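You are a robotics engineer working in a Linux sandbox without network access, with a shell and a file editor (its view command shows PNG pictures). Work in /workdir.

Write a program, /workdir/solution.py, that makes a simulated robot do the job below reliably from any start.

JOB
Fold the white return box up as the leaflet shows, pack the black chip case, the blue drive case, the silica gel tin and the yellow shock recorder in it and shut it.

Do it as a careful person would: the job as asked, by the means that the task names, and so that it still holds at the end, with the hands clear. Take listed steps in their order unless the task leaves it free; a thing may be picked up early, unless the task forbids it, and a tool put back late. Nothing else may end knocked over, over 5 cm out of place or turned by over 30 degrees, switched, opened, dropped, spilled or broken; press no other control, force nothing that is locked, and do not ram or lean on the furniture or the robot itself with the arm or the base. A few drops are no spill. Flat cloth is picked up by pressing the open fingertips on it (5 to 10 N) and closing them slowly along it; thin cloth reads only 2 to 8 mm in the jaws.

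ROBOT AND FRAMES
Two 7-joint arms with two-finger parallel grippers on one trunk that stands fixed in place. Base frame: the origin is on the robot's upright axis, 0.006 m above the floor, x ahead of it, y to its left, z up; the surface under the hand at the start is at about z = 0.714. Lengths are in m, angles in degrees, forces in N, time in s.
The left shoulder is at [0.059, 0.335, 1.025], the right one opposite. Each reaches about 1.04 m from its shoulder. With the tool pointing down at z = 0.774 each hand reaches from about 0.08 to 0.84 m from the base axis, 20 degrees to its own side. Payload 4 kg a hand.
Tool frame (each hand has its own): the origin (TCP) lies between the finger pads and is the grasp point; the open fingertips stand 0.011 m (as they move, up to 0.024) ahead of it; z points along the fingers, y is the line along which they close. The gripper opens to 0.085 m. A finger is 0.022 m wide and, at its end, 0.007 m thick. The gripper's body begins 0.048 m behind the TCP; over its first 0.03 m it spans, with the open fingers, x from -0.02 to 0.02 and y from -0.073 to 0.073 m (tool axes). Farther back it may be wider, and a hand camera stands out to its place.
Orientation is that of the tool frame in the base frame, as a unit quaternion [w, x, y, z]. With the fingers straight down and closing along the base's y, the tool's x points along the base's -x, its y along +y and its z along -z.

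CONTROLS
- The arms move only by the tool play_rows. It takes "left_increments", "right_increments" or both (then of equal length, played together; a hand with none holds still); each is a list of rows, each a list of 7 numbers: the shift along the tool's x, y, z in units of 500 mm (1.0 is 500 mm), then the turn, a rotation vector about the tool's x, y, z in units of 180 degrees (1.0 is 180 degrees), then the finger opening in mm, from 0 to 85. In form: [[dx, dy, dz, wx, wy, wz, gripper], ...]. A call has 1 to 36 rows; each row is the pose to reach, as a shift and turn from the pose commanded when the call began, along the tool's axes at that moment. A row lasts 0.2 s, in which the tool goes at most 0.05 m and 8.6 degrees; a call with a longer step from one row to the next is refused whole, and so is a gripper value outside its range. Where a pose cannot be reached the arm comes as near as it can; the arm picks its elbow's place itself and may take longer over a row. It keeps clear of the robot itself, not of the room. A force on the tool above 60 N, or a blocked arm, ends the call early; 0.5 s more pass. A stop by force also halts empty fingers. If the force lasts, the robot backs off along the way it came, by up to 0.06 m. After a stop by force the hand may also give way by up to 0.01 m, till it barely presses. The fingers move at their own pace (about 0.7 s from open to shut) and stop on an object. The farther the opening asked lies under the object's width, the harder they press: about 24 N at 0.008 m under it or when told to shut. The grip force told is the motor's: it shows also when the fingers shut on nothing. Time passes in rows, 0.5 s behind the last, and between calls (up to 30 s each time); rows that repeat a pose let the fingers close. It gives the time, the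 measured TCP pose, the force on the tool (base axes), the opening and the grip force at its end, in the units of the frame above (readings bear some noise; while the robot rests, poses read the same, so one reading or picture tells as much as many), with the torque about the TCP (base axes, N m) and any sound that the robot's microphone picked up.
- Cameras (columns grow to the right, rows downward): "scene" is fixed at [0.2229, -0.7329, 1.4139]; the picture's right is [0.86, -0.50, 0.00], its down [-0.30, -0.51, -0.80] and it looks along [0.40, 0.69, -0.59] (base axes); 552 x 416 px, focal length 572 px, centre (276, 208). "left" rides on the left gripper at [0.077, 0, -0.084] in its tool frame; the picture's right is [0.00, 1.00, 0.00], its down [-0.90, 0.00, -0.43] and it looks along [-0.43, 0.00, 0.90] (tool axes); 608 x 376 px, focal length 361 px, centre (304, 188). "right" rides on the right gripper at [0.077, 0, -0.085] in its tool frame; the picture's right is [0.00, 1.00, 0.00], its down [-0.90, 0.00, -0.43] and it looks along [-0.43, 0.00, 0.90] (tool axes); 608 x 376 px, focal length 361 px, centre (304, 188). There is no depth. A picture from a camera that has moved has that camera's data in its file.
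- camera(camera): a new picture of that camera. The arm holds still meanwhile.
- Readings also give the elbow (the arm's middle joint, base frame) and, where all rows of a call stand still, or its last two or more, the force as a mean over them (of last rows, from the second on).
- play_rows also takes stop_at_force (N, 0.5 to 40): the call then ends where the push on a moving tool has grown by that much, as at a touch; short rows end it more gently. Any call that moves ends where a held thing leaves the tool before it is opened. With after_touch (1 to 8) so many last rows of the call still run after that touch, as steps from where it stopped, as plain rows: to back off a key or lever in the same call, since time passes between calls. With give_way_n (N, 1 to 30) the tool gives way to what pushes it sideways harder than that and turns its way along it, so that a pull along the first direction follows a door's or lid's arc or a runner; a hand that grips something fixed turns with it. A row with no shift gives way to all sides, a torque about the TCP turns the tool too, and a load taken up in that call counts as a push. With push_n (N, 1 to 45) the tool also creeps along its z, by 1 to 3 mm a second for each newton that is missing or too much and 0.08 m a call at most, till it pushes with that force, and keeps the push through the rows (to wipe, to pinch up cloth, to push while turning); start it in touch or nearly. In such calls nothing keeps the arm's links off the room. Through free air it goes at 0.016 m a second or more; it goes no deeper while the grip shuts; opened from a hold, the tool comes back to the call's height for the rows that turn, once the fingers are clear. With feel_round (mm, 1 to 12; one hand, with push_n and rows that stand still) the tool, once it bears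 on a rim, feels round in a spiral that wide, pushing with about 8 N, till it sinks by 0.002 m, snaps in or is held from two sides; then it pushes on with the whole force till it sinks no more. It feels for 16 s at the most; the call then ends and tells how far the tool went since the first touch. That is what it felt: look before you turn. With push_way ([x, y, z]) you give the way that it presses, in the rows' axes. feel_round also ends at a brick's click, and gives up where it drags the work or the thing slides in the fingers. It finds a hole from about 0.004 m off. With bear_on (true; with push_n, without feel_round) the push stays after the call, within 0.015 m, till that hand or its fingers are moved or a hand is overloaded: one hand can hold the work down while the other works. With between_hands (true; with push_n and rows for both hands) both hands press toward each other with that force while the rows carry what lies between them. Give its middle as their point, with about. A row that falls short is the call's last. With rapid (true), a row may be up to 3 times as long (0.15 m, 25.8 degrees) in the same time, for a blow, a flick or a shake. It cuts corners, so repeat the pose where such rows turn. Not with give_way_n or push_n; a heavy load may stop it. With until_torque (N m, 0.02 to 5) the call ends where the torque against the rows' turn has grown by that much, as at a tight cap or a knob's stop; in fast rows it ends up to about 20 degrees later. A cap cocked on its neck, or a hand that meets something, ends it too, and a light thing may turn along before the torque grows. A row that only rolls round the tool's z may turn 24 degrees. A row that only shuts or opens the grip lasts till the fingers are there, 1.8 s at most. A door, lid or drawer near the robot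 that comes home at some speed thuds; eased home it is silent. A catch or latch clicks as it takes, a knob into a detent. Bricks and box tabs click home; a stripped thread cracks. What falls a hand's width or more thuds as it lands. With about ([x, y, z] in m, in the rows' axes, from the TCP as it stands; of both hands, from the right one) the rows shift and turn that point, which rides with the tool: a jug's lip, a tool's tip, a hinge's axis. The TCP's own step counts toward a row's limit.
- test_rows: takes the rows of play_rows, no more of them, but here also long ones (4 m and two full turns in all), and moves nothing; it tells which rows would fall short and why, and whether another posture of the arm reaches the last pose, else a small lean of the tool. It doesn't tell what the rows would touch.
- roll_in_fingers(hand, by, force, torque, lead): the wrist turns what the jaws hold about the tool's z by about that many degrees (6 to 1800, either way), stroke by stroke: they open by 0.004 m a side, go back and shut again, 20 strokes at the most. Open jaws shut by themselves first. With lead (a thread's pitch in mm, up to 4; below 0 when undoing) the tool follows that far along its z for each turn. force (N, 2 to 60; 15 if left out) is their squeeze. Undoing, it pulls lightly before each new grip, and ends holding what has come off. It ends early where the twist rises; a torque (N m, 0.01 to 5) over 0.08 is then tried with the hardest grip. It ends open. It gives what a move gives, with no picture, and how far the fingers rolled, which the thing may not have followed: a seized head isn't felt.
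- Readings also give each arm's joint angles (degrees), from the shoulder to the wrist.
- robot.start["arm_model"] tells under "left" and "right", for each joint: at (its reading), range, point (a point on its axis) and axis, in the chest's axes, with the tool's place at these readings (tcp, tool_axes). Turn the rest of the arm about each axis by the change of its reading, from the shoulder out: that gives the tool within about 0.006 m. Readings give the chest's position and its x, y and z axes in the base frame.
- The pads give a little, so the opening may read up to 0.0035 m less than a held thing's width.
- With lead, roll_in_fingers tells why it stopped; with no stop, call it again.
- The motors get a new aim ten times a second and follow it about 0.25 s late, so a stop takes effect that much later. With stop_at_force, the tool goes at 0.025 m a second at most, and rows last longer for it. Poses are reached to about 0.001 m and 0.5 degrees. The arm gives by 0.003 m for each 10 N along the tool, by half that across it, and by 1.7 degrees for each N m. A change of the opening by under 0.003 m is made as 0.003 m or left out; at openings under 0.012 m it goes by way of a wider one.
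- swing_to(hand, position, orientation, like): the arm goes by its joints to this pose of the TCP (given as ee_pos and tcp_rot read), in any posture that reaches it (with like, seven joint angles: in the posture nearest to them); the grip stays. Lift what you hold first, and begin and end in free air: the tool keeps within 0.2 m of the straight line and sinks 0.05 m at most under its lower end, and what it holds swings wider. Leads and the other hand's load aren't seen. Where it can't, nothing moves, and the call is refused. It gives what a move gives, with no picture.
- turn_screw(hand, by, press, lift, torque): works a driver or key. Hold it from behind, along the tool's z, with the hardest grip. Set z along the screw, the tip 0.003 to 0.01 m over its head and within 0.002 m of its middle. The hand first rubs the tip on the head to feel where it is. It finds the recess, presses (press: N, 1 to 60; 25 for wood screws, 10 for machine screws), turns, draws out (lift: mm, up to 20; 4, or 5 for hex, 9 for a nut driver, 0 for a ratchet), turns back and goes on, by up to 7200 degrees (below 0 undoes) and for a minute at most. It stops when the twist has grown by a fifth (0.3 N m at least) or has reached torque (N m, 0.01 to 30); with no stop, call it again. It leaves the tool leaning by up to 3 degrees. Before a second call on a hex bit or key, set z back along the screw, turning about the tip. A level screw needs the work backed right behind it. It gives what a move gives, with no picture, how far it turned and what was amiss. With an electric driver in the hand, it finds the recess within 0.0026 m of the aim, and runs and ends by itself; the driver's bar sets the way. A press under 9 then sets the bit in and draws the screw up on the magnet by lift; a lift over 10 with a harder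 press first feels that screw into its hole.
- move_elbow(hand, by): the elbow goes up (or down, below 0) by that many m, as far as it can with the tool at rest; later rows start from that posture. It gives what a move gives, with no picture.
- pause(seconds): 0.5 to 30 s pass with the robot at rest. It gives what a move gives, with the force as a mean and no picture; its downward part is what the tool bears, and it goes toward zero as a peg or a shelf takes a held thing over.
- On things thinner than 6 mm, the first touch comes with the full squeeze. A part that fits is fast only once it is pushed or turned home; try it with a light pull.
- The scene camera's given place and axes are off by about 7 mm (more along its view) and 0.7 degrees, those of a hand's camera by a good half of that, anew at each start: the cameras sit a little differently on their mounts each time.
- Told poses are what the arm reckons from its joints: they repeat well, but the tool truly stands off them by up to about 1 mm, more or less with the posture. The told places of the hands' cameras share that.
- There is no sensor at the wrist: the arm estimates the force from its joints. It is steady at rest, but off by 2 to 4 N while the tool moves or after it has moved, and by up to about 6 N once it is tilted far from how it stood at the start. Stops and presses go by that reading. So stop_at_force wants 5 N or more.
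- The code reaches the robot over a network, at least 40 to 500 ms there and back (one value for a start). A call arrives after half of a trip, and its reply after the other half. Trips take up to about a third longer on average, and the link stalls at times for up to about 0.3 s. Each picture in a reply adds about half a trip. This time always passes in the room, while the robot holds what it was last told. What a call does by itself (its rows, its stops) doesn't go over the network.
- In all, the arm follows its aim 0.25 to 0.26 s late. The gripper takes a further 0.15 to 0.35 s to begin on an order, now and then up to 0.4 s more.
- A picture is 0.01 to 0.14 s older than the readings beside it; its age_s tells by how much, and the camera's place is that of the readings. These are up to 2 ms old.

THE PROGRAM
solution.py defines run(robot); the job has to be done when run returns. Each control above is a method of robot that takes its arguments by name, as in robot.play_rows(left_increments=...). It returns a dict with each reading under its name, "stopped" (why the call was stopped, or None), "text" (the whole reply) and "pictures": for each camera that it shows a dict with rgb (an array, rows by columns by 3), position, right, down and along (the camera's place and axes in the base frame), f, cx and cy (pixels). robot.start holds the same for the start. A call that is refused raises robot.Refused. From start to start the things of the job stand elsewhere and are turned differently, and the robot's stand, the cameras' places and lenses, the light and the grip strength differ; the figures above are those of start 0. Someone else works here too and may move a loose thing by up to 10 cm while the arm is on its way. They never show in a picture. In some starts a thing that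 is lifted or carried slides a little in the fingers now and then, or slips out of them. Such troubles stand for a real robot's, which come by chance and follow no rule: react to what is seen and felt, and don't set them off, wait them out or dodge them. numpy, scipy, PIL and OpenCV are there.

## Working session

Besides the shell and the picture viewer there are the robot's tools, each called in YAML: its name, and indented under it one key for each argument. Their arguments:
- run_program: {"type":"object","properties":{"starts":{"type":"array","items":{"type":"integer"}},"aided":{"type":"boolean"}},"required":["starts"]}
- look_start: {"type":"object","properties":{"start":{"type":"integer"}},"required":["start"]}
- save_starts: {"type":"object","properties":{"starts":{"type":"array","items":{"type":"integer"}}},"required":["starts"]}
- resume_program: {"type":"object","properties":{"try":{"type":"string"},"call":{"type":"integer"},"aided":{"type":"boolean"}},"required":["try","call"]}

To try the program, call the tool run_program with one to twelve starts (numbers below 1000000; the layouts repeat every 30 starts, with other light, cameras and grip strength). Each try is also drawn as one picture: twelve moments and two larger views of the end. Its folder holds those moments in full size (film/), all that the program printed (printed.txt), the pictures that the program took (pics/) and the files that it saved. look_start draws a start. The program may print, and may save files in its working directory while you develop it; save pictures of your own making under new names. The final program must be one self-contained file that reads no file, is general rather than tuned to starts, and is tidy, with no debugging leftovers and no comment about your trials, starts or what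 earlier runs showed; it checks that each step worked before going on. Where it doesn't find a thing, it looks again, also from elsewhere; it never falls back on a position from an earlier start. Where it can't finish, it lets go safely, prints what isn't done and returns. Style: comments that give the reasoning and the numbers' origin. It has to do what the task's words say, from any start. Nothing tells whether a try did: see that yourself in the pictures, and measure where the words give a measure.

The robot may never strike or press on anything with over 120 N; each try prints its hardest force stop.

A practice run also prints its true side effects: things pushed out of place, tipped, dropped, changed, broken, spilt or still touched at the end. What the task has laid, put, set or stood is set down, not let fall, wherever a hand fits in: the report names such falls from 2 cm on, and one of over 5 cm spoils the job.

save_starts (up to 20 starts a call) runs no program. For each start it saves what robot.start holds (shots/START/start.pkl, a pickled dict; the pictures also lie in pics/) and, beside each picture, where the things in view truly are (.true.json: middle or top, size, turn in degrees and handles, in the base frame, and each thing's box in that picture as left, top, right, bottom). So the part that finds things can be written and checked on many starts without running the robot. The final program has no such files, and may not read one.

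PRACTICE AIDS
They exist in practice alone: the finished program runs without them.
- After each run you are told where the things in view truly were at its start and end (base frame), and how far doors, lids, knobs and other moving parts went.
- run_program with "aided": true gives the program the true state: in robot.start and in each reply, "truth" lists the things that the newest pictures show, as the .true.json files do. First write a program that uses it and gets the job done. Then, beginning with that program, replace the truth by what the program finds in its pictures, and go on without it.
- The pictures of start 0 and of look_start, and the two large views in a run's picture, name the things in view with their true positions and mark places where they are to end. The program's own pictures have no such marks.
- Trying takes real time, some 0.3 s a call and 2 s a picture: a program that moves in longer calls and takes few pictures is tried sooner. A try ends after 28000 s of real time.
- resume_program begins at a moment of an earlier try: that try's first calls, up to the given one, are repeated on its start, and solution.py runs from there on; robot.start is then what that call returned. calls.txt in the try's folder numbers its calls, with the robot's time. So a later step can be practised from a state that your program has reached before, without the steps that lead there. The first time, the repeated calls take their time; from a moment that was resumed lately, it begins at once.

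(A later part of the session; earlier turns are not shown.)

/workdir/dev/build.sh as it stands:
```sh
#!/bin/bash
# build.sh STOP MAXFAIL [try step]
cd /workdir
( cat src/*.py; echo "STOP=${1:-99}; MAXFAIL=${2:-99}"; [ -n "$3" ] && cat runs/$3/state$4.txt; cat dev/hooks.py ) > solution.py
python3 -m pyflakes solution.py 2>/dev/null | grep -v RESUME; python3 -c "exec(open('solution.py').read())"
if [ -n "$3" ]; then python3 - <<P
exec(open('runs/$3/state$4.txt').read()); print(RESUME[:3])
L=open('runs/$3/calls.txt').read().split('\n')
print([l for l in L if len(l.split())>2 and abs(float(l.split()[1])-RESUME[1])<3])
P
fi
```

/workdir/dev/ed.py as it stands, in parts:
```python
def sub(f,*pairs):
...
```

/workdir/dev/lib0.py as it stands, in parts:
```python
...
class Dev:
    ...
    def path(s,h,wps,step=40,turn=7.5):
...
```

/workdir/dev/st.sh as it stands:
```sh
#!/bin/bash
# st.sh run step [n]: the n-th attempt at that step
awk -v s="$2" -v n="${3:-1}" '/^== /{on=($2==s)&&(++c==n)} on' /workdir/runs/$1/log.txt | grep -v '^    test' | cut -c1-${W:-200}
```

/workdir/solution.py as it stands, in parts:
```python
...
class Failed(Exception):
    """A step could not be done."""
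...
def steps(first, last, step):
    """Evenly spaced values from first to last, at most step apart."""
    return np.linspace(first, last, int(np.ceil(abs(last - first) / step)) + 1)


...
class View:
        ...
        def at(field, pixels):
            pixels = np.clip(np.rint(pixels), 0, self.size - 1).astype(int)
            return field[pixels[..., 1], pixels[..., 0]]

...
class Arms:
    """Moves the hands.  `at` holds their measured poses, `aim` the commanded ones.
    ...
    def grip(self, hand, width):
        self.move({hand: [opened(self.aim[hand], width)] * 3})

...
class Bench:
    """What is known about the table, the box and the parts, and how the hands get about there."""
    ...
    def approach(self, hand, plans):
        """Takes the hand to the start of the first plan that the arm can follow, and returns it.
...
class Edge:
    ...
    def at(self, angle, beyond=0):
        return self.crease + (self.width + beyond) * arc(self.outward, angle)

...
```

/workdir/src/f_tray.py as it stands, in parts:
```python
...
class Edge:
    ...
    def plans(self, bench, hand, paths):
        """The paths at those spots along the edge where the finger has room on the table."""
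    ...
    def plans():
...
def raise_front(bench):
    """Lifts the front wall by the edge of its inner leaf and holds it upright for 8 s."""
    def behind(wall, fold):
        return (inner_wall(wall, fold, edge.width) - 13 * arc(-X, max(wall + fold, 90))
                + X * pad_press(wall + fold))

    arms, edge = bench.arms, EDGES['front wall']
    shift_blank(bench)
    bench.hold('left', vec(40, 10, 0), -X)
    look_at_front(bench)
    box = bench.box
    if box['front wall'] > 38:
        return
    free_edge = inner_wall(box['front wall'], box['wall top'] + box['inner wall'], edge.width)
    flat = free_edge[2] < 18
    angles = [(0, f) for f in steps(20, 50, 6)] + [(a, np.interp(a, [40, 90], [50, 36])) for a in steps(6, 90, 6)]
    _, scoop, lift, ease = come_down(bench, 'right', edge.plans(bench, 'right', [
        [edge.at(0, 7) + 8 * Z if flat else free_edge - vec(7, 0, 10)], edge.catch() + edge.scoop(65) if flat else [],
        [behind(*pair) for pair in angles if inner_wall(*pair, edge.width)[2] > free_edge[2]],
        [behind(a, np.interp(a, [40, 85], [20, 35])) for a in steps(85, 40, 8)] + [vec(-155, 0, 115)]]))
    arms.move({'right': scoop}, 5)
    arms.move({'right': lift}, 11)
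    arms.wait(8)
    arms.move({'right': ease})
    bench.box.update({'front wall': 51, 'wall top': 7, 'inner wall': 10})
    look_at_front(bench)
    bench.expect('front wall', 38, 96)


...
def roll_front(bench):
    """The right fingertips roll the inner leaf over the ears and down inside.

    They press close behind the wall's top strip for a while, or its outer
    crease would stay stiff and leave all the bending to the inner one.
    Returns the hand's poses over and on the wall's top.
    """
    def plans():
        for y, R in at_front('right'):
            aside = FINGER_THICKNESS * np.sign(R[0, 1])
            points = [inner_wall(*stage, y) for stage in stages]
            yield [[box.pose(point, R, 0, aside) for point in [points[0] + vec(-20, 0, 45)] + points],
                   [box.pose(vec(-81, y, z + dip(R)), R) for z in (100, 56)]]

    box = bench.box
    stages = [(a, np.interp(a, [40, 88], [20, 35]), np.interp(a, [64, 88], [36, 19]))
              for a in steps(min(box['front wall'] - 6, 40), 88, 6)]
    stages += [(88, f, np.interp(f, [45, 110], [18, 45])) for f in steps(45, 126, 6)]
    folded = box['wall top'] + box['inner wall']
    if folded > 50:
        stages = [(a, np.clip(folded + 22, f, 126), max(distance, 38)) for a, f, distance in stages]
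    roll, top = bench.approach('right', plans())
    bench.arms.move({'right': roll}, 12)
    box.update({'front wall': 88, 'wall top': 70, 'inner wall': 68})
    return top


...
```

```bash
cd /workdir; ls runs | tail -60 | tr '\n' ' '; echo; for r in $(ls runs | grep -E '^05[0-7]'); do n=$(dev/st.sh $r 7 | wc -l); [ $n -gt 0 ] && { echo -n "$r: "; dev/st.sh $r 6 | grep -o 'WT=[0-9-]*\|IW=[0-9-]*' | tr '\n' ' '; echo -n ' || '; dev/st.sh $r 7 | grep -o 'WT=[0-9-]*\|IW=[0-9-]*\|click\|FAILED' | head -14 | tr '\n' ' '; echo; }; done
```

```text
039_start7 040_start7 041_start1 041_start16 041_start18 041_start2 041_start23 041_start37 042_start7 043_start7 044_start7 045_start7 046_start7 047_start7 048_start7 049_start11 049_start14 049_start15 049_start2 049_start22 049_start33 049_start5 049_start7 050_start0 050_start15 050_start3 051_start0 051_start15 051_start2 051_start3 052_start0 052_start15 052_start2 052_start3 053_start0 053_start12 053_start15 053_start24 053_start3 053_start8 054_start3 055_start0 055_start1 055_start2 055_start3 055_start4 055_start5 055_start6 055_start7 055_start8 055_start9 056_start8 057_start0 057_start1 057_start10 057_start3 057_start4 057_start5 057_start6 057_start8 
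052_start0: WT=7 IW=41 WT=-2 IW=12 WT=9 IW=33 WT=1 IW=19  || WT=67 IW=66 WT=70 WT=71 WT=73 IW=99 FAILED 
052_start2: WT=6 IW=53 WT=-3 IW=12 WT=7 IW=37 WT=1 IW=24  || WT=67 IW=70 WT=70 IW=67 IW=110 WT=74 IW=107 
052_start3: WT=13 IW=34 WT=-1 IW=9 WT=12 IW=35 WT=8 IW=28 WT=1 IW=17  || WT=72 IW=70 IW=68 IW=67 IW=110 IW=108 
053_start12: IW=17 WT=44 IW=6 WT=24  || IW=57 WT=74 IW=59 WT=78 IW=55 WT=81 IW=110 WT=71 IW=101 WT=79 click click IW=90 WT=89 
053_start24: IW=-2 WT=-2 IW=1 WT=1 IW=16 WT=50 IW=5 WT=28  || IW=64 WT=80 IW=60 IW=109 WT=71 IW=98 WT=83 click click IW=92 WT=87 
053_start3: WT=13 IW=34 WT=-1 IW=9 WT=14 IW=39 WT=3 IW=20  || WT=71 IW=71 IW=68 WT=73 IW=66 IW=95 WT=70 IW=110 WT=68 IW=112 WT=70 IW=110 WT=67 IW=113 
053_start8: WT=14 IW=23 WT=-0 IW=6 WT=41 IW=25 WT=22 IW=11  || WT=79 IW=54 WT=82 IW=53 IW=51 WT=71 IW=110 WT=80 IW=100 click click IW=98 WT=94 IW=85 
054_start3:  || WT=3 IW=20 WT=72 IW=68 IW=66 WT=74 IW=64 WT=70 IW=105 IW=107 IW=110 IW=108 WT=68 IW=106 
055_start0: IW=11 IW=7 WT=13 IW=45 WT=1 IW=24  || WT=11 IW=127 IW=129 WT=9 IW=128 WT=3 IW=97 IW=85 IW=101 IW=115 IW=113 IW=115 IW=116 IW=114 
055_start1: IW=8 IW=6 WT=33 IW=32 WT=17 IW=16  || WT=71 IW=70 IW=68 IW=73 WT=66 IW=76 IW=79 WT=63 IW=81 IW=84 IW=82 IW=78 WT=77 IW=68 
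055_start2: WT=2 IW=24 WT=-3 IW=7 WT=8 IW=37 WT=2 IW=24  || WT=73 IW=69 IW=66 WT=75 IW=65 WT=71 IW=104 IW=105 WT=83 IW=98 click click WT=94 IW=85 
055_start3: IW=21 WT=-2 IW=15 WT=7 IW=34 WT=1 IW=22  || WT=67 IW=69 WT=70 IW=67 IW=74 IW=77 WT=68 IW=79 WT=65 WT=80 IW=67 WT=45 IW=47 FAILED 
055_start4: IW=13 IW=9 WT=14 IW=42 WT=12 IW=37 WT=3 IW=21  || WT=68 IW=70 WT=71 IW=68 IW=66 IW=108 IW=110 IW=108 FAILED WT=66 IW=113 IW=106 IW=112 WT=58 
055_start5: IW=16 WT=6 IW=3 WT=-1 IW=15 WT=4 IW=28 WT=14 IW=26 IW=16 WT=6  || IW=73 WT=72 IW=71 IW=72 WT=74 IW=100 WT=71 IW=109 WT=69 IW=111 IW=83 WT=57 IW=89 WT=68 
055_start6: IW=14 IW=10 WT=13 IW=44 WT=1 IW=23  || WT=12 IW=127 IW=129 WT=8 WT=14 IW=140 WT=18 WT=42 IW=129 WT=55 IW=123 WT=59 IW=121 WT=66 
055_start7: IW=13 IW=9 WT=8 IW=23 WT=1 IW=14  || WT=71 IW=71 IW=68 IW=65 IW=105 IW=107 IW=110 WT=94 IW=86 click click 
055_start8: IW=8 IW=6 WT=29 IW=37 WT=14 IW=19  || WT=78 IW=59 WT=80 IW=56 IW=54 WT=93 WT=71 IW=109 WT=78 IW=102 click click IW=100 
055_start9: IW=17 WT=-2 IW=12 WT=10 IW=33 IW=30 WT=1 IW=19  || WT=67 IW=68 WT=70 IW=66 IW=64 IW=109 WT=72 IW=107 WT=82 IW=99 click click WT=94 IW=85 
057_start0: IW=12 IW=8 WT=7 IW=25 WT=1 IW=17  || WT=97 IW=44 IW=42 IW=38 IW=62 WT=95 IW=65 IW=66 WT=94 IW=68 IW=65 WT=97 IW=63 WT=57 
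057_start1: IW=10 IW=7 WT=15 IW=46 WT=4 IW=25  || WT=97 IW=48 IW=45 IW=42 IW=39 IW=63 IW=65 WT=95 WT=98 IW=54 IW=37 WT=57 FAILED click 
057_start10: WT=7 IW=15 WT=0 IW=7 WT=9 IW=19 WT=14 IW=25 WT=7 IW=15  || WT=75 IW=41 WT=94 WT=97 IW=38 IW=63 IW=64 WT=95 WT=97 IW=63 IW=54 IW=46 WT=58 IW=37 
057_start3: IW=17 WT=-2 IW=12 WT=8 IW=30 WT=1 IW=19  || WT=97 IW=37 IW=35 IW=63 WT=96 IW=65 WT=94 IW=67 IW=65 WT=97 IW=39 WT=58 FAILED click 
057_start4: IW=18 WT=-2 IW=13 WT=7 IW=29 WT=1 IW=19  || WT=97 IW=40 IW=38 WT=94 IW=67 WT=92 IW=69 IW=71 WT=89 IW=74 IW=76 WT=87 IW=78 WT=84 
057_start5: IW=14 WT=7 IW=3 WT=-0 IW=14 WT=6 IW=26 WT=16 IW=24 IW=14 WT=7  || IW=45 WT=98 IW=43 IW=67 WT=94 IW=70 WT=92 IW=72 WT=90 IW=74 WT=89 IW=76 WT=87 IW=78 
057_start6: IW=20 WT=-2 IW=14 WT=7 IW=31 WT=1 IW=20  || WT=97 IW=40 IW=39 WT=95 IW=65 WT=94 IW=67 IW=69 WT=92 IW=70 IW=69 WT=97 IW=63 WT=58 
057_start8: IW=13 IW=9 WT=10 IW=32 WT=8 IW=27 WT=1 IW=17  || WT=98 IW=44 IW=42 IW=40 WT=90 IW=72 WT=88 IW=75 WT=84 IW=82 WT=80 IW=88 IW=89 WT=78 awk: fatal: cannot open file `/workdir/runs/056_start8/log.txt' for reading: No such file or directory
```

```bash
cd /workdir; cat src/e_bench.py; cat src/z_run.py
```

```text
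# ------------------------------------------------- looking and getting about

class Bench:
    """What is known about the table, the box and the parts, and how the hands get about there."""

    def __init__(self, robot):
        self.robot, self.arms = robot, Arms(robot)
        self.mounts = {hand: np.zeros(6) for hand in HANDS}
        self.box = self.table = self.holder = None
        self.parts, self.packed, self.locked = {}, {}, {}

    def toward_shoulder(self, hand, point=0 * X):
        """The level direction from a point to the hand's shoulder, both in the box frame."""
        return unit(level(self.box.to_box(SHOULDER[hand]) - point))

    def route(self, hand, pose):
        """Up, across at the lowest height that clears the card, and down to the pose."""
        for height in self.box['z'] + steps(90, 330, 40):
            ends = [shifted(end, excess(height - tip_of(end)[2]) * Z) for end in (self.arms.aim[hand], pose)]
            across = crossing(hand, *ends, self.arms.last_joint[hand])
            if self.box.gap(across) > 15:
                break
        return across + [pose]

    def approach(self, hand, plans):
        """Takes the hand to the start of the first plan that the arm can follow, and returns it.

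        A plan is a list of paths.  An elbow that has drifted may rule them all
        out; then the arm takes a fresh posture high above the card and tries again.
        """
        plans = [plan for plan in plans if all(235 < stretch(hand, pose) < REACH - 15 for pose in sum(plan, []))]
        for afresh in (False, True):
            if afresh and plans:
                self.unwind(hand)
            for plan in plans:
                route = self.route(hand, plan[0][0])
                if self.arms.can(hand, route + sum(plan, [])):
                    self.arms.move({hand: route})
                    self.arms.adopt(hand)
                    return plan
        raise Failed(f'the {hand} arm cannot get there')

    def unwind(self, hand):
        k, aim, height = SIDE[hand], self.arms.aim[hand], self.box.rim()[:, 0, 2].max() + 110
        self.arms.move({hand: [shifted(aim, excess(height - aim.tcp[2]) * Z)]})
        self.arms.swing(hand, Pose(vec(450, 300 * k, height + 60), tool(-k * Y, 20 * k * Y), aim.grip))

    def release(self):
        """Takes the holding finger off the floor, gently so that the card doesn't jump."""
        if self.holder:
            hand, self.holder = self.holder, None
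            self.arms.move({hand: [opened(shifted(self.arms.at[hand], 8 * Z), 0)]}, 7)
            self.park(hand)

    def park(self, hand):
        """Puts the hand out of the other one's way, on its own side."""
        k = SIDE[hand]
        R = tool(-k * Y, 20 * k * Y)
        self.approach(hand, ([[Pose(vec(x, self.box['y'] + k * y, self.box['z'] + 240), R,
                                    self.arms.aim[hand].grip)]] for y in (260, 200) for x in (420, 500)))

    def hold(self, hand, spot, brace):
        """Pins the floor to the table with one shut hand.

        It presses with 40 N, and with 8 N toward `brace`, from where the other hand will push.
        """
        def plans():
            for lean in (0, -12, -24, 12):
                for camera in (-side, side):
                    R = tool(camera, 24 * side + lean * X)
                    poses = [self.box.pose(spot + (CARD + dip(R) + z) * Z, R) for z in (12, 0, -8)]
                    yield [poses[:1], poses[1:]]

        arms, side = self.arms, SIDE[hand] * Y
        if self.holder != OTHER[hand]:
            self.park(OTHER[hand])
        self.release()
        _, press = self.approach(hand, plans())
        free = arms.force[hand]
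        arms.move({hand: press}, 6)
        self.holder = hand
        arms.bear(hand, 38 * Z - 8 * self.box.R @ brace, free)
        self.box['z'] = tip_of(arms.at[hand])[2] - dip(press[0].R) - CARD + 0.6

    def picture(self, hand):
        return View(self.robot.camera(camera=hand)['pictures'][hand], hand, self.arms.at, self.mounts[hand])

    def view(self, hand, target, offset, rolls=(0, 30, -30, 60, 90, 135)):
        """A picture of the target from `offset` away (box frame), or from as near there as can be."""
        def plans():
            for way in (0, 60, 120, 200):
                eye = target + offset + way * home
                along = unit(target - eye)
                for roll in rolls:
                    side = turn(Z, roll * SIDE[hand]) @ (-SIDE[hand] * Y)
                    up = unit(side - along * (side @ along))
                    R = self.box.R @ np.column_stack([up, np.cross(along, up), along]) @ turn(Y, CAMERA_TILT)
                    pose = Pose(self.box.to_base(eye) - R @ CAMERA, R, OPEN)
                    if self.box.gap([pose]) > 20:
                        yield [[pose]]

        home = self.toward_shoulder(hand, target + offset)
        self.approach(hand, plans())
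        return self.picture(hand)

    def locate(self, views, *unsure):
        """Fits the box to the views, first near its known place and then within 110 mm of it.

        Each of `unsure` gives the ranges of creases that have moved and are searched together.
        """
        moved = [name for ranges in unsure for name in ranges]
        sure = [name for name in PANELS if not any(name in carried_by(crease) for crease in moved)]
        near, wide = [(15, 15, 4, 9, 2), (1.5, 5, 0.6, 5, 1.2)], [(110, 37, 30, 25, 4)]
        best, found = 0.6, None
        for searches, panels in ((near, PANELS), (wide + near, sure), (wide + near, PANELS)):
            box = self.box
            for span, count, swing, turns, blur in searches:
                around = grid(*[np.linspace(-span, span, count)] * 2, np.linspace(-swing, swing, turns))
                box = search_place(box, views, box.place + around, blur, panels)
            for ranges in unsure:
                box = search_angles(box, views, ranges, sum((carried_by(name, moved) for name in ranges), []))
            bent = {name: 5 if name in moved else 2 for name in CREASES
                    if abs(box[name]) > 5 and name not in self.locked}
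            box = fit(box, views, {'x': 5, 'y': 5, 'yaw': 2, **bent})
            if support(box, views) > best:
                best, found = support(box, views), box
            if best > 0.8:
                break
        self.box = found or self.box
        return bool(found)

    def look(self, hand, target, offset, *unsure):
        """Looks at the box; where that fails, again from high over the whole of it."""
        first = self.view(hand, target, offset)
        if not (self.locate([first], *unsure)
                or self.locate([first, self.view(hand, 50 * X, vec(-40, 60 * SIDE[hand], 400))], *unsure)):
            raise Failed('the box is not found')

    def expect(self, name, low, high):
        if not low <= self.box[name] <= high:
            raise Failed(f'the {name} stands at {self.box[name]:.0f} degrees')

    def note_parts(self, views):
        """Notes where the parts are, and tells which ones the views show."""
        sightings = {name: find_part(part, views, self.box.origin + PART_HEIGHT * Z, 480)
                     for name, part in PARTS.items()}
        seen = {name: sighting for name, sighting in sightings.items() if sighting}
        self.parts.update(seen)
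        return seen

    def gap_to_parts(self, points, but=None):
        """How far the points lie, seen from above, from the nearest part on the table."""
        gaps = np.full(points.shape[:-1], 1000.0)
        for name, sighting in self.parts.items():
            if name != but:
                off = abs((points - sighting.at) @ turn(Z, sighting.yaw))[..., :2] - vec(*PARTS[name][:2]) / 2
                gaps = np.minimum(gaps, np.linalg.norm(excess(off), axis=-1) - excess(-off.max(-1)))
        return gaps

    def crowding(self, pose, but):
        """How near the hand comes to the card, the other parts and whatever else is on the table.

        The heights of those other things aren't known, so they count less higher up.
        """
        balls, radii = hand_balls(pose, with_body=True)
        heights = balls[:, 2] - radii - self.box['z']
        return (excess(6 - self.box.gap([pose]))
                + excess(6 + radii - self.gap_to_parts(balls, but))[heights < PART_HEIGHT + 6].max(initial=0)
                + (excess(radii - self.table.clearance(balls)) * np.interp(heights, [30, 60], [1, 0.1])).max())

    def cost_of_places(self, places, wrists, overhang):
        """How badly each place (x, y, yaw) suits the box, counting the way there.

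        `wrists` tells for each hand where in the box frame its wrist has to get to.
        """
        rim = self.box.to_box(self.box.rim()[::9, 0])
        cost = 0.1 * np.linalg.norm((places - self.box.place) * [1, 1, 2], axis=1)
        cost += 4 * excess(-overhang - self.table.margin(placed(PANELS['floor'].outline, places)).min(1))
        cost += 2 * excess(20 - self.table.short_of_board(placed(rim, places)).min(1))
        for part in (1 / 3, 2 / 3, 1):
            points = placed(rim, self.box.place + part * (places - self.box.place))
            cost += 10 * excess(15 * part - self.table.clearance(points).min(1))
            gap = self.gap_to_parts(points).min(1)
            cost += 3 * excess(-gap) + 0.3 * excess(15 * part - gap)
        return cost + sum(strain(hand, placed(points, places) + self.box['z'] * Z).max(1)
                          for hand, points in wrists.items())


# -------------------------------------------------------------------- the job

ATTEMPTS = 4
STEPS = [
    ('finding the flat box', find_blank),
    ('bringing it within reach', lambda bench: None),
    ('folding the right side', fold_side, 'right'),
    ('folding the left side', fold_side, 'left'),
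    ('folding the left ears', fold_ears, 'left'),
    ('folding the right ears', fold_ears, 'right'),
    ('raising the front wall', raise_front),
    ('locking the front wall', lock_front),
    *((f'packing the {name}', pack, name) for name in PARTS),
    ('raising the back wall and the lid', raise_lid),
    ('folding the wings and the flap', bend_wings_and_flap),
    ('shutting the lid', shut_lid),
]


def let_go(bench):
    """Takes all push off the hands, opens them if they grip, and draws them back."""
    arms, bench.holder = bench.arms, None
    arms.move({hand: [opened(arms.at[hand], arms.aim[hand].grip)] for hand in HANDS}, 5)
    for hand in HANDS:
        if 1.5 < arms.at[hand].grip < 24 or arms.holds(hand):
            arms.grip(hand, min(arms.at[hand].grip + 20, OPEN))
        if bench.box and bench.box.gap([arms.at[hand]]) < 40:
            arms.move({hand: [backed(arms.aim[hand], 60)]}, 15)
    if bench.box:
        for hand in HANDS:
            bench.park(hand)


def attempt(bench, step, *details):
    try:
        step(bench, *details)
        return True
    except (Failed, bench.robot.Refused) as trouble:
        print('Trouble:', trouble)
        return False


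def work(bench, todo):
    for k, (name, *step) in enumerate(todo):
        for _ in range(ATTEMPTS):
            if attempt(bench, *step):
                break
            attempt(bench, let_go)
        else:
            print('Not done:', ', '.join(name for name, *_ in todo[k:]))
            return
    print('The box is folded, packed and shut.')


def run(robot):
    work(Bench(robot), STEPS)
```

```bash
cd /workdir; dev/st.sh 057_start8 7 | sed 's/ L\[[^]]*\]c-\?[0-9]*//g' | grep '=\|click\|FAIL' | cut -c1-160; echo; dev/st.sh 057_start8 7 2| sed 's/ L\[[^]]*\]c-\?[0-9]*//g' | grep '=\|click\|FAIL' | cut -c1-160; echo; dev/st.sh 057_start3 7 2| sed 's/ L\[[^]]*\]c-\?[0-9]*//g' | grep '=\|click\|FAIL\|LOOK' | cut -c1-160
```

```text
== 7 locking the front wall t=326.1
  340s r[-55 -45 33] F[5 1 7] g0.0 FW=89 WT=98 IW=44 
  342s l[37 7 15] F[1 3 -0] g0.0 x=525 
  346s l[-84 261 217] F[1 -1 -0] g0.0 x=523 IW=42 
  352s l[-75 54 75] F[2 1 -0] g85 x=520 IW=40 RFE=90 
  360s l[-77 55 20] F[6 1 9] g20 x=528 y=-27 WT=90 IW=72 
  363s r[-81 -45 69] F[3 -0 1] g0.0 WT=88 IW=75 
  365s r[-81 -45 60] F[0 -2 11] g0.0 WT=84 IW=82 
  367s l[-79 55 21] F[-2 1 -1] g17 WT=80 IW=88 
  372s l[-79 55 21] F[-2 2 -2] g17 IW=89 
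  374s r[-81 -45 60] F[7 3 18] g0.0 WT=78 
  377s l[-80 55 21] F[-2 3 -2] g16 IW=91 
  382s l[-80 55 21] F[-3 3 -2] g16 WT=77 IW=93 
  390s l[-80 55 21] F[-4 4 -1] g15 IW=95 
  393s l[-80 55 21] F[-4 1 -1] g15 WT=75 
  395s r[-81 -45 61] F[4 -1 17] g0.0 IW=97 
  403s l[-80 55 21] F[-4 -0 -0] g14 IW=98 
  407s l[-84 71 83] F[-1 0 -1] g30 IW=96 
FAILED lock_front the tabs have not clicked

== 7 locking the front wall t=429.3
  458s l[41 10 6] F[-0 3 23] g0.0 LFE=89 FW=52 WT=57 IW=58 
  473s r[-59 -53 55] F[-12 -3 48] g0.0 LFE=91 FW=82 WT=63 IW=44 RFE=131 
  475s l[40 10 16] F[1 1 -1] g0.0 FW=84 
  480s l[-83 260 219] F[1 1 -1] g0.0 FW=88 WT=59 RFE=134 
  486s l[-77 56 73] F[0 0 -1] g85 FW=91 WT=57 
  488s l[-62 54 40] F[8 5 29] g85 LFE=118 WT=46 IW=57 RFE=132 
  494s l[-62 55 44] F[12 10 42] g51 x=526 LFE=123 WT=22 IW=86 RFE=125 
  495s l[-63 55 44] F[12 10 42] g50 WT=19 IW=90 RFE=123 
  497s r[-81 -56 67] F[2 0 1] g0.0 x=522 y=-32 LFE=118 WT=9 IW=101 RFE=118 
  499s r[-80 -55 59] F[-0 0 14] g0.0 LFE=115 IW=103 RFE=116 
  500s l[-69 52 42] F[3 7 44] g48 LFE=114 RFE=114 
  502s r[-78 -54 57] F[-1 -1 31] g0.0 LFE=112 WT=8 IW=108 RFE=112 
  505s l[-69 53 39] F[5 5 37] g46 LFE=109 IW=110 RFE=109 
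  508s l[-72 52 40] F[-6 -1 0] g38 E1348 J[37 40 4 109 -27 22 -104] LFE=107 IW=112 RFE=108  left hand out of reach, approached as far as the arm can: row 1 (row
FAILED lock_front out of reach
  510s l[-72 52 40] F[-5 2 1] g35 r[-75 -55 57] F[3 1 2] g0.0 x=524 LFE=105 WT=6 IW=116 RFE=105 
  514s l[-74 53 43] F[-3 1 -0] g56 x=530 y=-34 yaw=3 LFE=92 FW=68 WT=38 IW=80 RFE=92 
  515s l[-86 69 77] F[-1 -1 -2] g56 y=-32 FW=58 WT=41 
  517s r[-77 -68 115] F[2 -1 0] g0.0 FW=53 WT=34 IW=68 

== 7 locking the front wall t=428.1
  LOOK True sup 0.92 err [0.9 -2.1 -0.5 -0.5] FW 55/52 WT 40/58! IW 59/39! 10.4s
  464s r[-62 -50 54] F[-6 -5 35] g0.0 E1204 J[26 66 -63 81 63 58 163] FW=78 WT=68 RFE=120 IW=42 
  466s l[40 11 16] F[-2 0 -2] g0.0 FW=80 
  470s l[-88 240 218] F[-0 -0 -1] g0.0 FW=82 RFE=122 
  476s l[-75 56 75] F[-2 3 -0] g85 FW=84 WT=66 
  483s l[-74 56 21] F[12 -2 1] g57 x=459 y=239 yaw=-8 FW=80 WT=55 RFE=111 IW=60 
  486s r[-81 -54 66] F[-0 -0 0] g0.0 E1220 J[27 63 -63 82 62 58 161] x=454 yaw=-10 FW=78 WT=51 RFE=106 IW=66 
  493s r[-81 -54 55] F[-1 -2 35] g0.0 E1214 J[27 64 -62 84 64 56 159] WT=53 IW=65 
  495s l[-80 56 20] F[3 0 1] g57 RFE=105 
  502s l[-80 56 19] F[2 0 2] g57 RFE=103 
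  503s r[-82 -54 54] F[-2 -8 35] g0.0 E1213 J[27 64 -62 83 64 57 160] WT=55 
  507s l[-81 56 19] F[3 1 0] g57 IW=63 
  508s l[-81 56 19] F[3 1 0] g57 WT=56 RFE=101 
  514s r[-83 -54 54] F[-2 -6 36] g0.0 E1214 J[27 64 -62 84 64 56 159] RFE=100 
  519s l[-82 56 18] F[3 1 -0] g57 FW=77 
  520s l[-82 56 18] F[3 1 -0] g58 RFE=98 
  526s r[-83 -54 54] F[-2 -9 38] g0.0 E1215 J[27 64 -62 83 64 56 160] WT=58 
  528s r[-83 -54 53] F[-0 -2 48] g0.0 E1218 J[27 64 -61 85 64 55 158] RFE=96 
  535s l[-87 64 80] F[2 -12 -28] g56 y=264 tilt=23 WT=62 IW=59 
  537s r[-81 -55 103] F[-1 -0 0] g0.0 E1235 J[26 61 -65 81 60 62 163] x=460 y=274 tilt=27 WT=56 RFE=90 IW=66 
FAILED lock_front the tabs have not clicked
  538s l[-83 72 96] F[-1 0 -1] g56 r[-81 -55 102] F[-1 -0 1] g0.0 E1234 J[26 61 -65 81 60 62 163] LFE=89 
  541s l[-83 73 102] F[-0 0 -0] g76 x=462 y=262 yaw=-6 tilt=0 FW=52 IW=39 
```

```bash
cd /workdir; cat dev/ed.py; cat > tmp/e1.py <<'E'
import sys; sys.path.insert(0,'dev')
from ed import sub
sub('src/f_tray.py',
("    box = bench.box\n    stages = [(a, np.interp(a, [40, 88], [20, 35]), np.interp(a, [64, 88]", "    roll, top = bench.approach('right', plans())"),
"""    box = bench.box
    rising, folded = steps(min(box['front wall'] - 6, 40), 88, 6), box['wall top'] + box['inner wall']
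    if folded < 60:
        stages = [(a, np.interp(a, [40, 88], [20, 35]), np.interp(a, [64, 88], [36, 19])) for a in rising]
        stages += [(88, 45, 18), (88, 55, 18), (88, 65, 18), (88, 55, 30)]
        stages += [(88, f, np.interp(f, [50, 110], [41, 45])) for f in steps(50, 126, 6)]
    else:
        stages = [(a, 0, -11) for a in rising] + [(88, 0, -1)]
        stages += [(88, f, np.interp(f, [90, 126], [8, 45])) for f in steps(90, 126, 6)]
    roll, top = bench.approach('right', plans())""")
E
python3 tmp/e1.py; sed -n '/^def roll_front/,/^def squeeze/p' src/f_tray.py
cat >> dev/hooks.py <<'E'
_move=Arms.move
def move(s,paths,*a,**k):
    if os.environ.get('X') or (globals().get('SPLIT')==NOW.get('k') and len(paths)==1 and a and a[0]==12 and len(list(paths.values())[0])>12):
        (h,p),=paths.items()
        for q in p: _move(s,{h:[q]},*a,**k)
    else: _move(s,paths,*a,**k)
Arms.move=move
E
dev/build.sh 8 0 055_start0 7; echo "SPLIT=7" >> solution.py
```

```text
def sub(f,*pairs):
    p='/workdir/'+(f if '/' in f else 'src/'+f)+'.py'; s=open(p).read()
    for a,b in zip(pairs[::2],pairs[1::2]):
        if isinstance(a,tuple):
            i=s.find(a[0]); j=s.find(a[1],i+1) if a[1] else len(s)
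            if i<0 or j<0: print('MISSING',f,a); continue
            s=s[:i]+b+s[j:]
        elif s.count(a)!=1: print('COUNT',f,s.count(a),repr(a[:80]))
        else: s=s.replace(a,b)
    open(p,'w').write(s)
def roll_front(bench):
    """The right fingertips roll the inner leaf over the ears and down inside.

    They press close behind the wall's top strip for a while, or its outer
    crease would stay stiff and leave all the bending to the inner one.
    Returns the hand's poses over and on the wall's top.
    """
    def plans():
        for y, R in at_front('right'):
            aside = FINGER_THICKNESS * np.sign(R[0, 1])
            points = [inner_wall(*stage, y) for stage in stages]
            yield [[box.pose(point, R, 0, aside) for point in [points[0] + vec(-20, 0, 45)] + points],
                   [box.pose(vec(-81, y, z + dip(R)), R) for z in (100, 56)]]

    box = bench.box
    stages = [(a, np.interp(a, [40, 88], [20, 35]), np.interp(a, [64, 88], [36, 19]))
              for a in steps(min(box['front wall'] - 6, 40), 88, 6)]
    stages += [(88, f, np.interp(f, [45, 110], [18, 45])) for f in steps(45, 126, 6)]
    folded = box['wall top'] + box['inner wall']
    if folded > 50:
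        stages = [(a, np.clip(folded + 22, f, 126), max(distance, 38)) for a, f, distance in stages]
    roll, top = bench.approach('right', plans())
    bench.arms.move({'right': roll}, 12)
    box.update({'front wall': 88, 'wall top': 70, 'inner wall': 68})
    return top


def squeeze_front(bench):
(7, 302.9, 135)
['132 300.2 s play_rows', '133 300.3 s test_rows', '134 302.9 s play_rows', '135 302.9 s camera', '136 303.8 s test_rows']Traceback (most recent call last):
  File "/workdir/tmp/e1.py", line 3, in <module>
    sub('src/f_tray.py',
    ~~~^^^^^^^^^^^^^^^^^
    ("    box = bench.box\n    stages = [(a, np.interp(a, [40, 88], [20, 35]), np.interp(a, [64, 88]", "    roll, top = bench.approach('right', plans())"),
    ^^^^^^^^^^^^^^^^^^^^^^^^^^^^^^^^^^^^^^^^^^^^^^^^^^^^^^^^^^^^^^^^^^^^^^^^^^^^^^^^^^^^^^^^^^^^^^^^^^^^^^^^^^^^^^^^^^^^^^^^^^^^^^^^^^^^^^^^^^^^^^^^^^^^^^^
    ...<8 lines>...
            stages += [(88, f, np.interp(f, [90, 126], [8, 45])) for f in steps(90, 126, 6)]
            ^^^^^^^^^^^^^^^^^^^^^^^^^^^^^^^^^^^^^^^^^^^^^^^^^^^^^^^^^^^^^^^^^^^^^^^^^^^^^^^^
        roll, top = bench.approach('right', plans())""")
        ^^^^^^^^^^^^^^^^^^^^^^^^^^^^^^^^^^^^^^^^^^^^^^^^
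  File "/workdir/dev/ed.py", line 2, in sub
    p='/workdir/'+(f if '/' in f else 'src/'+f)+'.py'; s=open(p).read()
                                                         ~~~~^^^
FileNotFoundError: [Errno 2] No such file or directory: '/workdir/src/f_tray.py.py'
```

```bash
cd /workdir; cat > tmp/e1.py <<'E'
import sys; sys.path.insert(0,'dev')
from ed import sub
sub('f_tray',
("    box = bench.box\n    stages = [(a, np.interp(a, [40, 88], [20, 35]), np.interp(a, [64, 88]", "    roll, top = bench.approach('right', plans())"),
"""    box = bench.box
    rising, folded = steps(min(box['front wall'] - 6, 40), 88, 6), box['wall top'] + box['inner wall']
    if folded < 60:
        stages = [(a, np.interp(a, [40, 88], [20, 35]), np.interp(a, [64, 88], [36, 19])) for a in rising]
        stages += [(88, 45, 18), (88, 55, 18), (88, 65, 18), (88, 55, 30)]
        stages += [(88, f, np.interp(f, [50, 110], [41, 45])) for f in steps(50, 126, 6)]
    else:
        stages = [(a, 0, -11) for a in rising] + [(88, 0, -1)]
        stages += [(88, f, np.interp(f, [90, 126], [8, 45])) for f in steps(90, 126, 6)]
""")
E
python3 tmp/e1.py; dev/build.sh 8 0 055_start0 7; echo "SPLIT=7" >> solution.py
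```

```text
(7, 302.9, 135)
['132 300.2 s play_rows', '133 300.3 s test_rows', '134 302.9 s play_rows', '135 302.9 s camera', '136 303.8 s test_rows']
```

resume_program:
  try: "055_start0"
  call: 134
  aided: true

```text
start 0: the program ran to its end; ended at 396 s after 67 calls; force stops 0; side effects: none; picture: runs/058_start0/film.png
truly, at the start (base frame, m): white return box middle [0.49, 0.116, 0.716], turned -70.0 degrees; black chip case middle [0.264, -0.03, 0.723], turned 170.0 degrees; white return box inside top [0.491, 0.117, 0.717], turned -70.0 degrees; blue drive case middle [0.385, -0.071, 0.723], turned -51.0 degrees; silica gel tin middle [0.48, -0.089, 0.723], turned -90.0 degrees; yellow shock recorder middle [0.584, -0.086, 0.723], turned 43.0 degrees; folded blue t-shirt middle [0.453, -0.313, 0.744], turned -89.0 degrees; folded blue t-shirt middle [0.47, -0.308, 0.724], turned -92.0 degrees; white return box left side middle [0.446, 0.236, 0.716], turned to 0.0 degrees (shut 90.0, open 0.0); white return box back wall middle [0.595, 0.155, 0.716], turned to -0.0 degrees (shut 90.0, open 0.0); white return box left back ear middle [0.55, 0.274, 0.716], turned to 0.0 degrees (shut 90.0, open 0.0); white return box right front ear middle [0.428, -0.042, 0.716], turned to -0.0 degrees (shut 90.0, open 0.0); white return box front wall middle [0.384, 0.077, 0.716], turned to -0.0 degrees (shut 90.0, open 0.0); white return box left front ear middle [0.34, 0.196, 0.716], turned to -0.0 degrees (shut 90.0, open 0.0); white return box right side middle [0.534, -0.003, 0.716], turned to 0.0 degrees (shut 90.0, open 0.0); white return box lid middle [0.695, 0.192, 0.716], turned to 0.0 degrees (shut 90.0, open 0.0)
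truly, at the end (base frame, m): white return box middle [0.465, 0.119, 0.716], turned -69.0 degrees; black chip case middle [0.264, -0.03, 0.723], turned 170.0 degrees; white return box inside top [0.466, 0.119, 0.718], turned -69.0 degrees; blue drive case middle [0.385, -0.072, 0.723], turned -51.0 degrees; silica gel tin middle [0.48, -0.089, 0.723], turned -90.0 degrees; yellow shock recorder middle [0.584, -0.086, 0.723], turned 43.0 degrees; white return box wall top middle [0.387, 0.088, 0.767], turned to 93.6 degrees (shut 90.0, open 0.0); white return box left side middle [0.428, 0.212, 0.742], turned to 91.5 degrees (shut 90.0, open 0.0); white return box inner wall middle [0.39, 0.089, 0.742], turned to 85.6 degrees (shut 90.0, open 0.0); white return box front wall middle [0.384, 0.087, 0.742], turned to 89.5 degrees (shut 90.0, open 0.0); white return box left back ear middle [0.514, 0.216, 0.741], turned to 93.3 degrees (shut 90.0, open 0.0); white return box right side middle [0.501, 0.025, 0.742], turned to 91.5 degrees (shut 90.0, open 0.0); white return box right back ear middle [0.565, 0.08, 0.741], turned to 97.5 degrees (shut 90.0, open 0.0); white return box back wall middle [0.569, 0.16, 0.716], turned to -0.1 degrees (shut 90.0, open 0.0); folded blue t-shirt middle [0.453, -0.313, 0.744], turned -89.0 degrees; folded blue t-shirt middle [0.47, -0.308, 0.724], turned -92.0 degrees
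truly, parts that move: white return box left side turns from 90 (shut) to 0 (open) degrees: 0 at the start, 0 to 158.6 on the way, 91.5 at the end; white return box back wall turns from 90 (shut) to 0 (open) degrees: -0 at the start, -1.1 to -0 on the way, -0.1 at the end; white return box left back ear turns from 90 (shut) to 0 (open) degrees: 0 at the start, -71.2 to 160.6 on the way, 93.3 at the end; white return box right front ear turns from 90 (shut) to 0 (open) degrees: -0 at the start, -72.3 to 158.6 on the way, 89.6 at the end; white return box front wall turns from 90 (shut) to 0 (open) degrees: -0 at the start, -0 to 90.8 on the way, 89.5 at the end; white return box left front ear turns from 90 (shut) to 0 (open) degrees: -0 at the start, -71.2 to 156.5 on the way, 89.6 at the end; white return box right side turns from 90 (shut) to 0 (open) degrees: 0 at the start, 0 to 158.9 on the way, 91.5 at the end; white return box lid turns from 90 (shut) to 0 (open) degrees: 0 at the start, 0 to 0 on the way, -0 at the end
```

```bash
cd /workdir; dev/st.sh 058_start0 7 | sed 's/ L\[[^]]*\]c-\?[0-9]*//g' | cut -c1-160
```

```text
== 7 locking the front wall t=302.9
  309s r[-176 -55 110] F[1 -1 0] g0.0 x=468 y=116 yaw=21 LBE=94 LS=92 RBE=98 RS=92 LFE=91 FW=44 RFE=93 IW=24 
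  310s r[-176 -54 110] F[1 -0 0] g0.0 
  311s r[-156 -55 65] F[0 -0 2] g0.0 FW=46 WT=2 
  312s r[-149 -55 71] F[0 -0 1] g0.0 FW=51 
  313s r[-141 -55 77] F[0 0 1] g0.0 FW=55 
  314s r[-133 -55 81] F[1 0 0] g0.0 FW=60 IW=25 
  315s r[-124 -54 85] F[-1 1 2] g0.0 FW=64 
  315s r[-114 -54 86] F[0 1 1] g0.0 FW=70 IW=27 
  316s r[-105 -55 85] F[-1 0 2] g0.0 FW=74 WT=4 IW=29 
  317s r[-98 -55 81] F[-0 -2 2] g0.0 FW=79 
  318s r[-91 -54 77] F[-0 1 3] g0.0 FW=85 
  318s r[-85 -55 73] F[-0 -1 4] g0.0 FW=90 
  319s r[-83 -55 72] F[-1 1 6] g0.0 WT=8 IW=34 
  320s r[-82 -55 70] F[-3 -0 8] g0.0 WT=10 IW=37 
  321s r[-80 -55 69] F[-3 -1 11] g0.0 WT=12 IW=40 
  322s r[-74 -54 74] F[-3 1 2] g0.0 LFE=98 RFE=98 
  323s r[-66 -55 84] F[-2 1 1] g0.0 WT=10 IW=38 
  323s r[-63 -55 81] F[-2 0 4] g0.0 WT=12 IW=42 
  324s r[-61 -55 78] F[-2 -0 3] g0.0 WT=14 IW=46 
  325s r[-59 -55 75] F[-3 -0 3] g0.0 IW=52 
  326s r[-56 -55 71] F[-2 -2 6] g0.0 WT=18 IW=57 
  326s r[-55 -55 67] F[-3 0 5] g0.0 IW=62 
  327s r[-52 -54 64] F[-1 0 5] g0.0 IW=68 
  328s r[-51 -54 60] F[0 0 5] g0.0 WT=20 IW=75 
  329s r[-51 -54 56] F[0 0 5] g0.0 IW=82 
  330s r[-50 -54 51] F[1 -1 6] g0.0 IW=91 
  330s r[-50 -54 46] F[1 -0 5] g0.0 IW=98 
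  331s r[-52 -54 42] F[2 -1 3] g0.0 LFE=94 RFE=94 IW=106 
  332s r[-54 -55 38] F[2 1 4] g0.0 LFE=91 IW=115 
  333s r[-55 -54 34] F[4 0 4] g0.0 FW=86 RFE=91 IW=121 
  334s l[40 11 15] F[0 -0 -1] g0.0 x=466 LFE=90 WT=18 
  338s l[48 252 218] F[-0 -0 1] g0.0 x=464 
  345s l[-77 55 75] F[-1 -1 1] g85 x=461 y=113 WT=15 
  347s l[-75 54 22] F[-0 0 2] g85 
  353s l[-81 54 17] F[2 0 8] g16 x=466 y=120 FW=91 WT=37 IW=130 
  354s l[-83 54 16] F[0 0 4] g11.6 WT=49 IW=126 
  357s r[-81 -54 67] F[2 -0 0] g0.0 WT=56 IW=123 
  358s r[-80 -54 59] F[-0 -0 11] g0.0 WT=58 
  360s l[-82 55 14] F[2 0 2] g14 IW=118 
  361s r[-79 -54 58] F[-4 -3 31] g0.0 WT=66 IW=111 
  362s r[-79 -54 58] F[-2 -1 36] g0.0 WT=67 
  363s r[-79 -54 58] F[1 -1 38] g0.0 IW=108 
  364s l[-82 55 13] F[0 -0 1] g10.4 WT=69 
  366s l[-83 55 13] F[-0 0 1] g9.2 IW=110 
  367s l[-83 54 14] F[-0 0 1] g11.6 IW=108 
  368s r[-80 -54 58] F[5 1 22] g0.0 
  369s r[-80 -54 58] F[4 0 19] g0.0 
  370s l[-83 54 14] F[-1 0 1] g11.2 
  371s r[-80 -54 57] F[-3 -4 38] g0.0 WT=71 
  372s r[-79 -54 58] F[-0 -1 41] g0.0 
  373s r[-80 -54 57] F[-0 -0 44] g0.0 
  375s l[-83 55 14] F[0 -0 1] g9.6 WT=83 IW=97  heard: click, click
  376s l[-83 55 13] F[-0 -1 1] g9.6 
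  378s l[-83 55 14] F[-1 -0 1] g11.2 WT=95 IW=86 
  379s l[-82 54 15] F[-1 -0 1] g30 
  380s r[-79 -54 55] F[0 -1 46] g0.0 
  383s l[-83 69 82] F[-0 -0 -0] g30 
  385s r[-81 -54 103] F[1 0 1] g0.0 
  390s r[-135 -217 218] F[2 -1 0] g0.0 
  396s l[-14 48 179] F[0 0 -0] g85 
  396s pic1 left 
  LOOK True sup 0.93 err [-0.7 -0.2 -0.2 0.6] IW 90/86! 0.2s
STOP 395.5
```

```bash
cd /workdir; cat > tmp/e1.py <<'E'
import sys; sys.path.insert(0,'dev')
from ed import sub
sub('f_tray',
"""        stages += [(88, 45, 18), (88, 55, 18), (88, 65, 18), (88, 55, 30)]
        stages += [(88, f, np.interp(f, [50, 110], [41, 45])) for f in steps(50, 126, 6)]
""",
"""        stages += [(88, f, 17) for f in steps(45, 95, 10)] + [(88, 70, 22), (88, 60, 32)]
        stages += [(88, f, np.interp(f, [60, 110], [41, 45])) for f in steps(60, 126, 6)]
""")
E
python3 tmp/e1.py; dev/build.sh 8 0 055_start0 7; echo "SPLIT=7" >> solution.py
```

```text
(7, 302.9, 135)
['132 300.2 s play_rows', '133 300.3 s test_rows', '134 302.9 s play_rows', '135 302.9 s camera', '136 303.8 s test_rows']
```

resume_program:
  try: "055_start0"
  call: 134
  aided: true

```text
start 0: the program ran to its end; ended at 389 s after 61 calls; force stops 0; side effects: none; picture: runs/059_start0/film.png
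truly, at the start (base frame, m): white return box middle [0.49, 0.116, 0.716], turned -70.0 degrees; black chip case middle [0.264, -0.03, 0.723], turned 170.0 degrees; white return box inside top [0.491, 0.117, 0.717], turned -70.0 degrees; blue drive case middle [0.385, -0.071, 0.723], turned -51.0 degrees; silica gel tin middle [0.48, -0.089, 0.723], turned -90.0 degrees; yellow shock recorder middle [0.584, -0.086, 0.723], turned 43.0 degrees; folded blue t-shirt middle [0.453, -0.313, 0.744], turned -89.0 degrees; folded blue t-shirt middle [0.47, -0.308, 0.724], turned -92.0 degrees; white return box left side middle [0.446, 0.236, 0.716], turned to 0.0 degrees (shut 90.0, open 0.0); white return box back wall middle [0.595, 0.155, 0.716], turned to -0.0 degrees (shut 90.0, open 0.0); white return box left back ear middle [0.55, 0.274, 0.716], turned to 0.0 degrees (shut 90.0, open 0.0); white return box right front ear middle [0.428, -0.042, 0.716], turned to -0.0 degrees (shut 90.0, open 0.0); white return box front wall middle [0.384, 0.077, 0.716], turned to -0.0 degrees (shut 90.0, open 0.0); white return box left front ear middle [0.34, 0.196, 0.716], turned to -0.0 degrees (shut 90.0, open 0.0); white return box right side middle [0.534, -0.003, 0.716], turned to 0.0 degrees (shut 90.0, open 0.0); white return box lid middle [0.695, 0.192, 0.716], turned to 0.0 degrees (shut 90.0, open 0.0)
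truly, at the end (base frame, m): white return box middle [0.466, 0.117, 0.716], turned -69.0 degrees; black chip case middle [0.264, -0.03, 0.723], turned 170.0 degrees; white return box inside top [0.468, 0.117, 0.718], turned -69.0 degrees; blue drive case middle [0.385, -0.072, 0.723], turned -51.0 degrees; silica gel tin middle [0.48, -0.089, 0.723], turned -90.0 degrees; yellow shock recorder middle [0.584, -0.086, 0.723], turned 43.0 degrees; white return box wall top middle [0.388, 0.087, 0.767], turned to 94.7 degrees (shut 90.0, open 0.0); white return box left side middle [0.43, 0.211, 0.742], turned to 91.5 degrees (shut 90.0, open 0.0); white return box inner wall middle [0.392, 0.088, 0.741], turned to 84.5 degrees (shut 90.0, open 0.0); white return box front wall middle [0.385, 0.085, 0.742], turned to 89.5 degrees (shut 90.0, open 0.0); white return box left back ear middle [0.517, 0.213, 0.741], turned to 93.3 degrees (shut 90.0, open 0.0); white return box right side middle [0.502, 0.022, 0.742], turned to 91.5 degrees (shut 90.0, open 0.0); white return box right back ear middle [0.566, 0.077, 0.741], turned to 97.6 degrees (shut 90.0, open 0.0); white return box back wall middle [0.571, 0.157, 0.716], turned to -0.1 degrees (shut 90.0, open 0.0); folded blue t-shirt middle [0.453, -0.313, 0.744], turned -89.0 degrees; folded blue t-shirt middle [0.47, -0.308, 0.724], turned -92.0 degrees
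truly, parts that move: white return box left side turns from 90 (shut) to 0 (open) degrees: 0 at the start, 0 to 91.9 on the way, 91.5 at the end; white return box back wall turns from 90 (shut) to 0 (open) degrees: -0 at the start, -0.1 to -0 on the way, -0.1 at the end; white return box left back ear turns from 90 (shut) to 0 (open) degrees: 0 at the start, 0 to 93.5 on the way, 93.3 at the end; white return box right front ear turns from 90 (shut) to 0 (open) degrees: -0 at the start, -0 to 92.8 on the way, 89.6 at the end; white return box front wall turns from 90 (shut) to 0 (open) degrees: -0 at the start, -0 to 90.6 on the way, 89.5 at the end; white return box left front ear turns from 90 (shut) to 0 (open) degrees: -0 at the start, -0 to 92.7 on the way, 89.6 at the end; white return box right side turns from 90 (shut) to 0 (open) degrees: 0 at the start, 0 to 92 on the way, 91.5 at the end; white return box lid turns from 90 (shut) to 0 (open) degrees: 0 at the start, 0 to 0 on the way, 0 at the end
```

```bash
cd /workdir; dev/st.sh 059_start0 7 | sed 's/ L\[[^]]*\]c-\?[0-9]*//g' | cut -c1-160 | tail -n +12
```

```text
  318s r[-91 -54 77] F[-0 -0 2] g0.0 FW=85 
  319s r[-85 -54 73] F[-1 2 4] g0.0 FW=90 
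  320s r[-83 -55 71] F[-1 2 7] g0.0 WT=8 IW=34 
  321s r[-82 -55 70] F[-2 0 7] g0.0 WT=10 IW=38 
  321s r[-80 -54 68] F[-2 0 9] g0.0 WT=12 IW=40 
  322s r[-79 -55 67] F[-3 -0 12] g0.0 WT=15 IW=44 
  323s r[-77 -54 65] F[-3 -0 13] g0.0 WT=25 
  324s r[-76 -54 63] F[0 -1 15] g0.0 WT=34 
  324s r[-77 -55 65] F[-3 0 6] g0.0 WT=30 IW=37 
  325s r[-70 -55 72] F[-2 -0 2] g0.0 LFE=93 WT=26 IW=35 
  326s r[-62 -55 77] F[-1 0 2] g0.0 
  327s r[-59 -55 75] F[-1 -1 3] g0.0 WT=28 IW=38 
  328s r[-57 -55 71] F[-2 0 3] g0.0 WT=31 IW=41 
  328s r[-55 -55 67] F[-2 -0 3] g0.0 WT=34 IW=45 
  329s r[-53 -55 64] F[-2 -0 5] g0.0 WT=39 IW=46 
  330s r[-52 -55 59] F[-1 1 6] g0.0 WT=46 
  331s r[-51 -54 55] F[-1 0 5] g0.0 WT=54 
  331s r[-50 -54 50] F[-0 -0 5] g0.0 WT=61 
  332s r[-50 -54 47] F[-1 1 6] g0.0 WT=65 IW=48 
  333s r[-51 -54 43] F[3 0 7] g0.0 WT=67 IW=55 
  334s r[-53 -54 39] F[2 -1 6] g0.0 WT=68 IW=62 
  334s r[-54 -54 36] F[4 -0 8] g0.0 WT=70 IW=67 
  336s l[41 11 15] F[-0 -0 0] g0.0 x=466 LFE=91 FW=86 RFE=91 WT=74 IW=65 
  340s l[47 252 218] F[-0 0 -0] g0.0 
  347s l[-75 56 74] F[-0 -0 1] g85 x=461 y=113 IW=62 
  349s l[-76 55 21] F[-1 -0 1] g85 
  354s l[-80 54 17] F[3 2 11] g17 x=467 y=117 FW=89 WT=76 IW=94 
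  356s l[-82 55 16] F[1 1 9] g9.2 WT=71 IW=110 
  358s r[-81 -54 66] F[2 1 0] g0.0 
  360s r[-80 -55 58] F[-2 -1 10] g0.0 
  360s r[-80 -55 58] F[1 -1 14] g0.0 
  362s l[-82 55 16] F[0 0 2] g12 WT=79 IW=100 
  363s r[-79 -55 56] F[-2 -1 30] g0.0 WT=91 IW=88  heard: click, click
  364s r[-79 -55 55] F[-1 1 36] g0.0 WT=94 IW=85 
  365s r[-79 -55 55] F[-0 0 39] g0.0 
  367s l[-82 55 17] F[1 0 2] g10.0 
  368s l[-82 55 17] F[1 0 2] g9.6 
  370s l[-83 54 17] F[-0 0 1] g11.2 
  372s l[-83 55 17] F[-1 0 1] g30 
  372s r[-80 -55 55] F[0 1 46] g0.0 
  375s l[-82 69 82] F[-1 1 -0] g30 
  378s r[-81 -55 102] F[1 -0 -0] g0.0 
  383s r[-136 -218 217] F[1 0 -0] g0.0 
  388s l[-14 49 178] F[-2 1 -1] g85 
  388s pic1 left 
  LOOK True sup 0.93 err [0.1 -0.6 -0.2 0.1] IW 90/84! WT 90/95! 0.2s
STOP 388.5
```

```bash
cd /workdir; cat > tmp/e1.py <<'E'
import sys; sys.path.insert(0,'dev')
from ed import sub
sub('f_tray',
"""    bench.arms.grip('left', 0)
""",
"""    bench.arms.grip('left', 0)
    if not 7 < bench.arms.at['left'].grip < 26:
        raise Failed('the inner leaf has not come up to the wall')
""",
"    arms.grip('left', 30)\n", "    arms.grip('left', arms.at['left'].grip + 19)\n")
sub('dev/hooks',
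"        for n,x in vars(Bench(robot))", "        if globals().get('FRESH'): b.arms=Arms(robot); b.holder=None\n        for n,x in vars(Bench(robot))")
E
python3 tmp/e1.py; dev/build.sh 8 0 057_start0 7; echo "SPLIT=7; FRESH=1" >> solution.py; awk '$2>400 && $2<420' runs/057_start0/calls.txt
```

```text
(7, 312.1, 138)
['135 309.5 s play_rows', '136 309.6 s test_rows', '137 312.1 s play_rows', '138 312.2 s camera']
194 405.6 s swing_to
195 405.7 s test_rows
196 407.5 s play_rows
197 407.6 s test_rows
198 410.5 s play_rows
199 410.6 s test_rows
200 412.8 s play_rows
201 412.9 s camera
```

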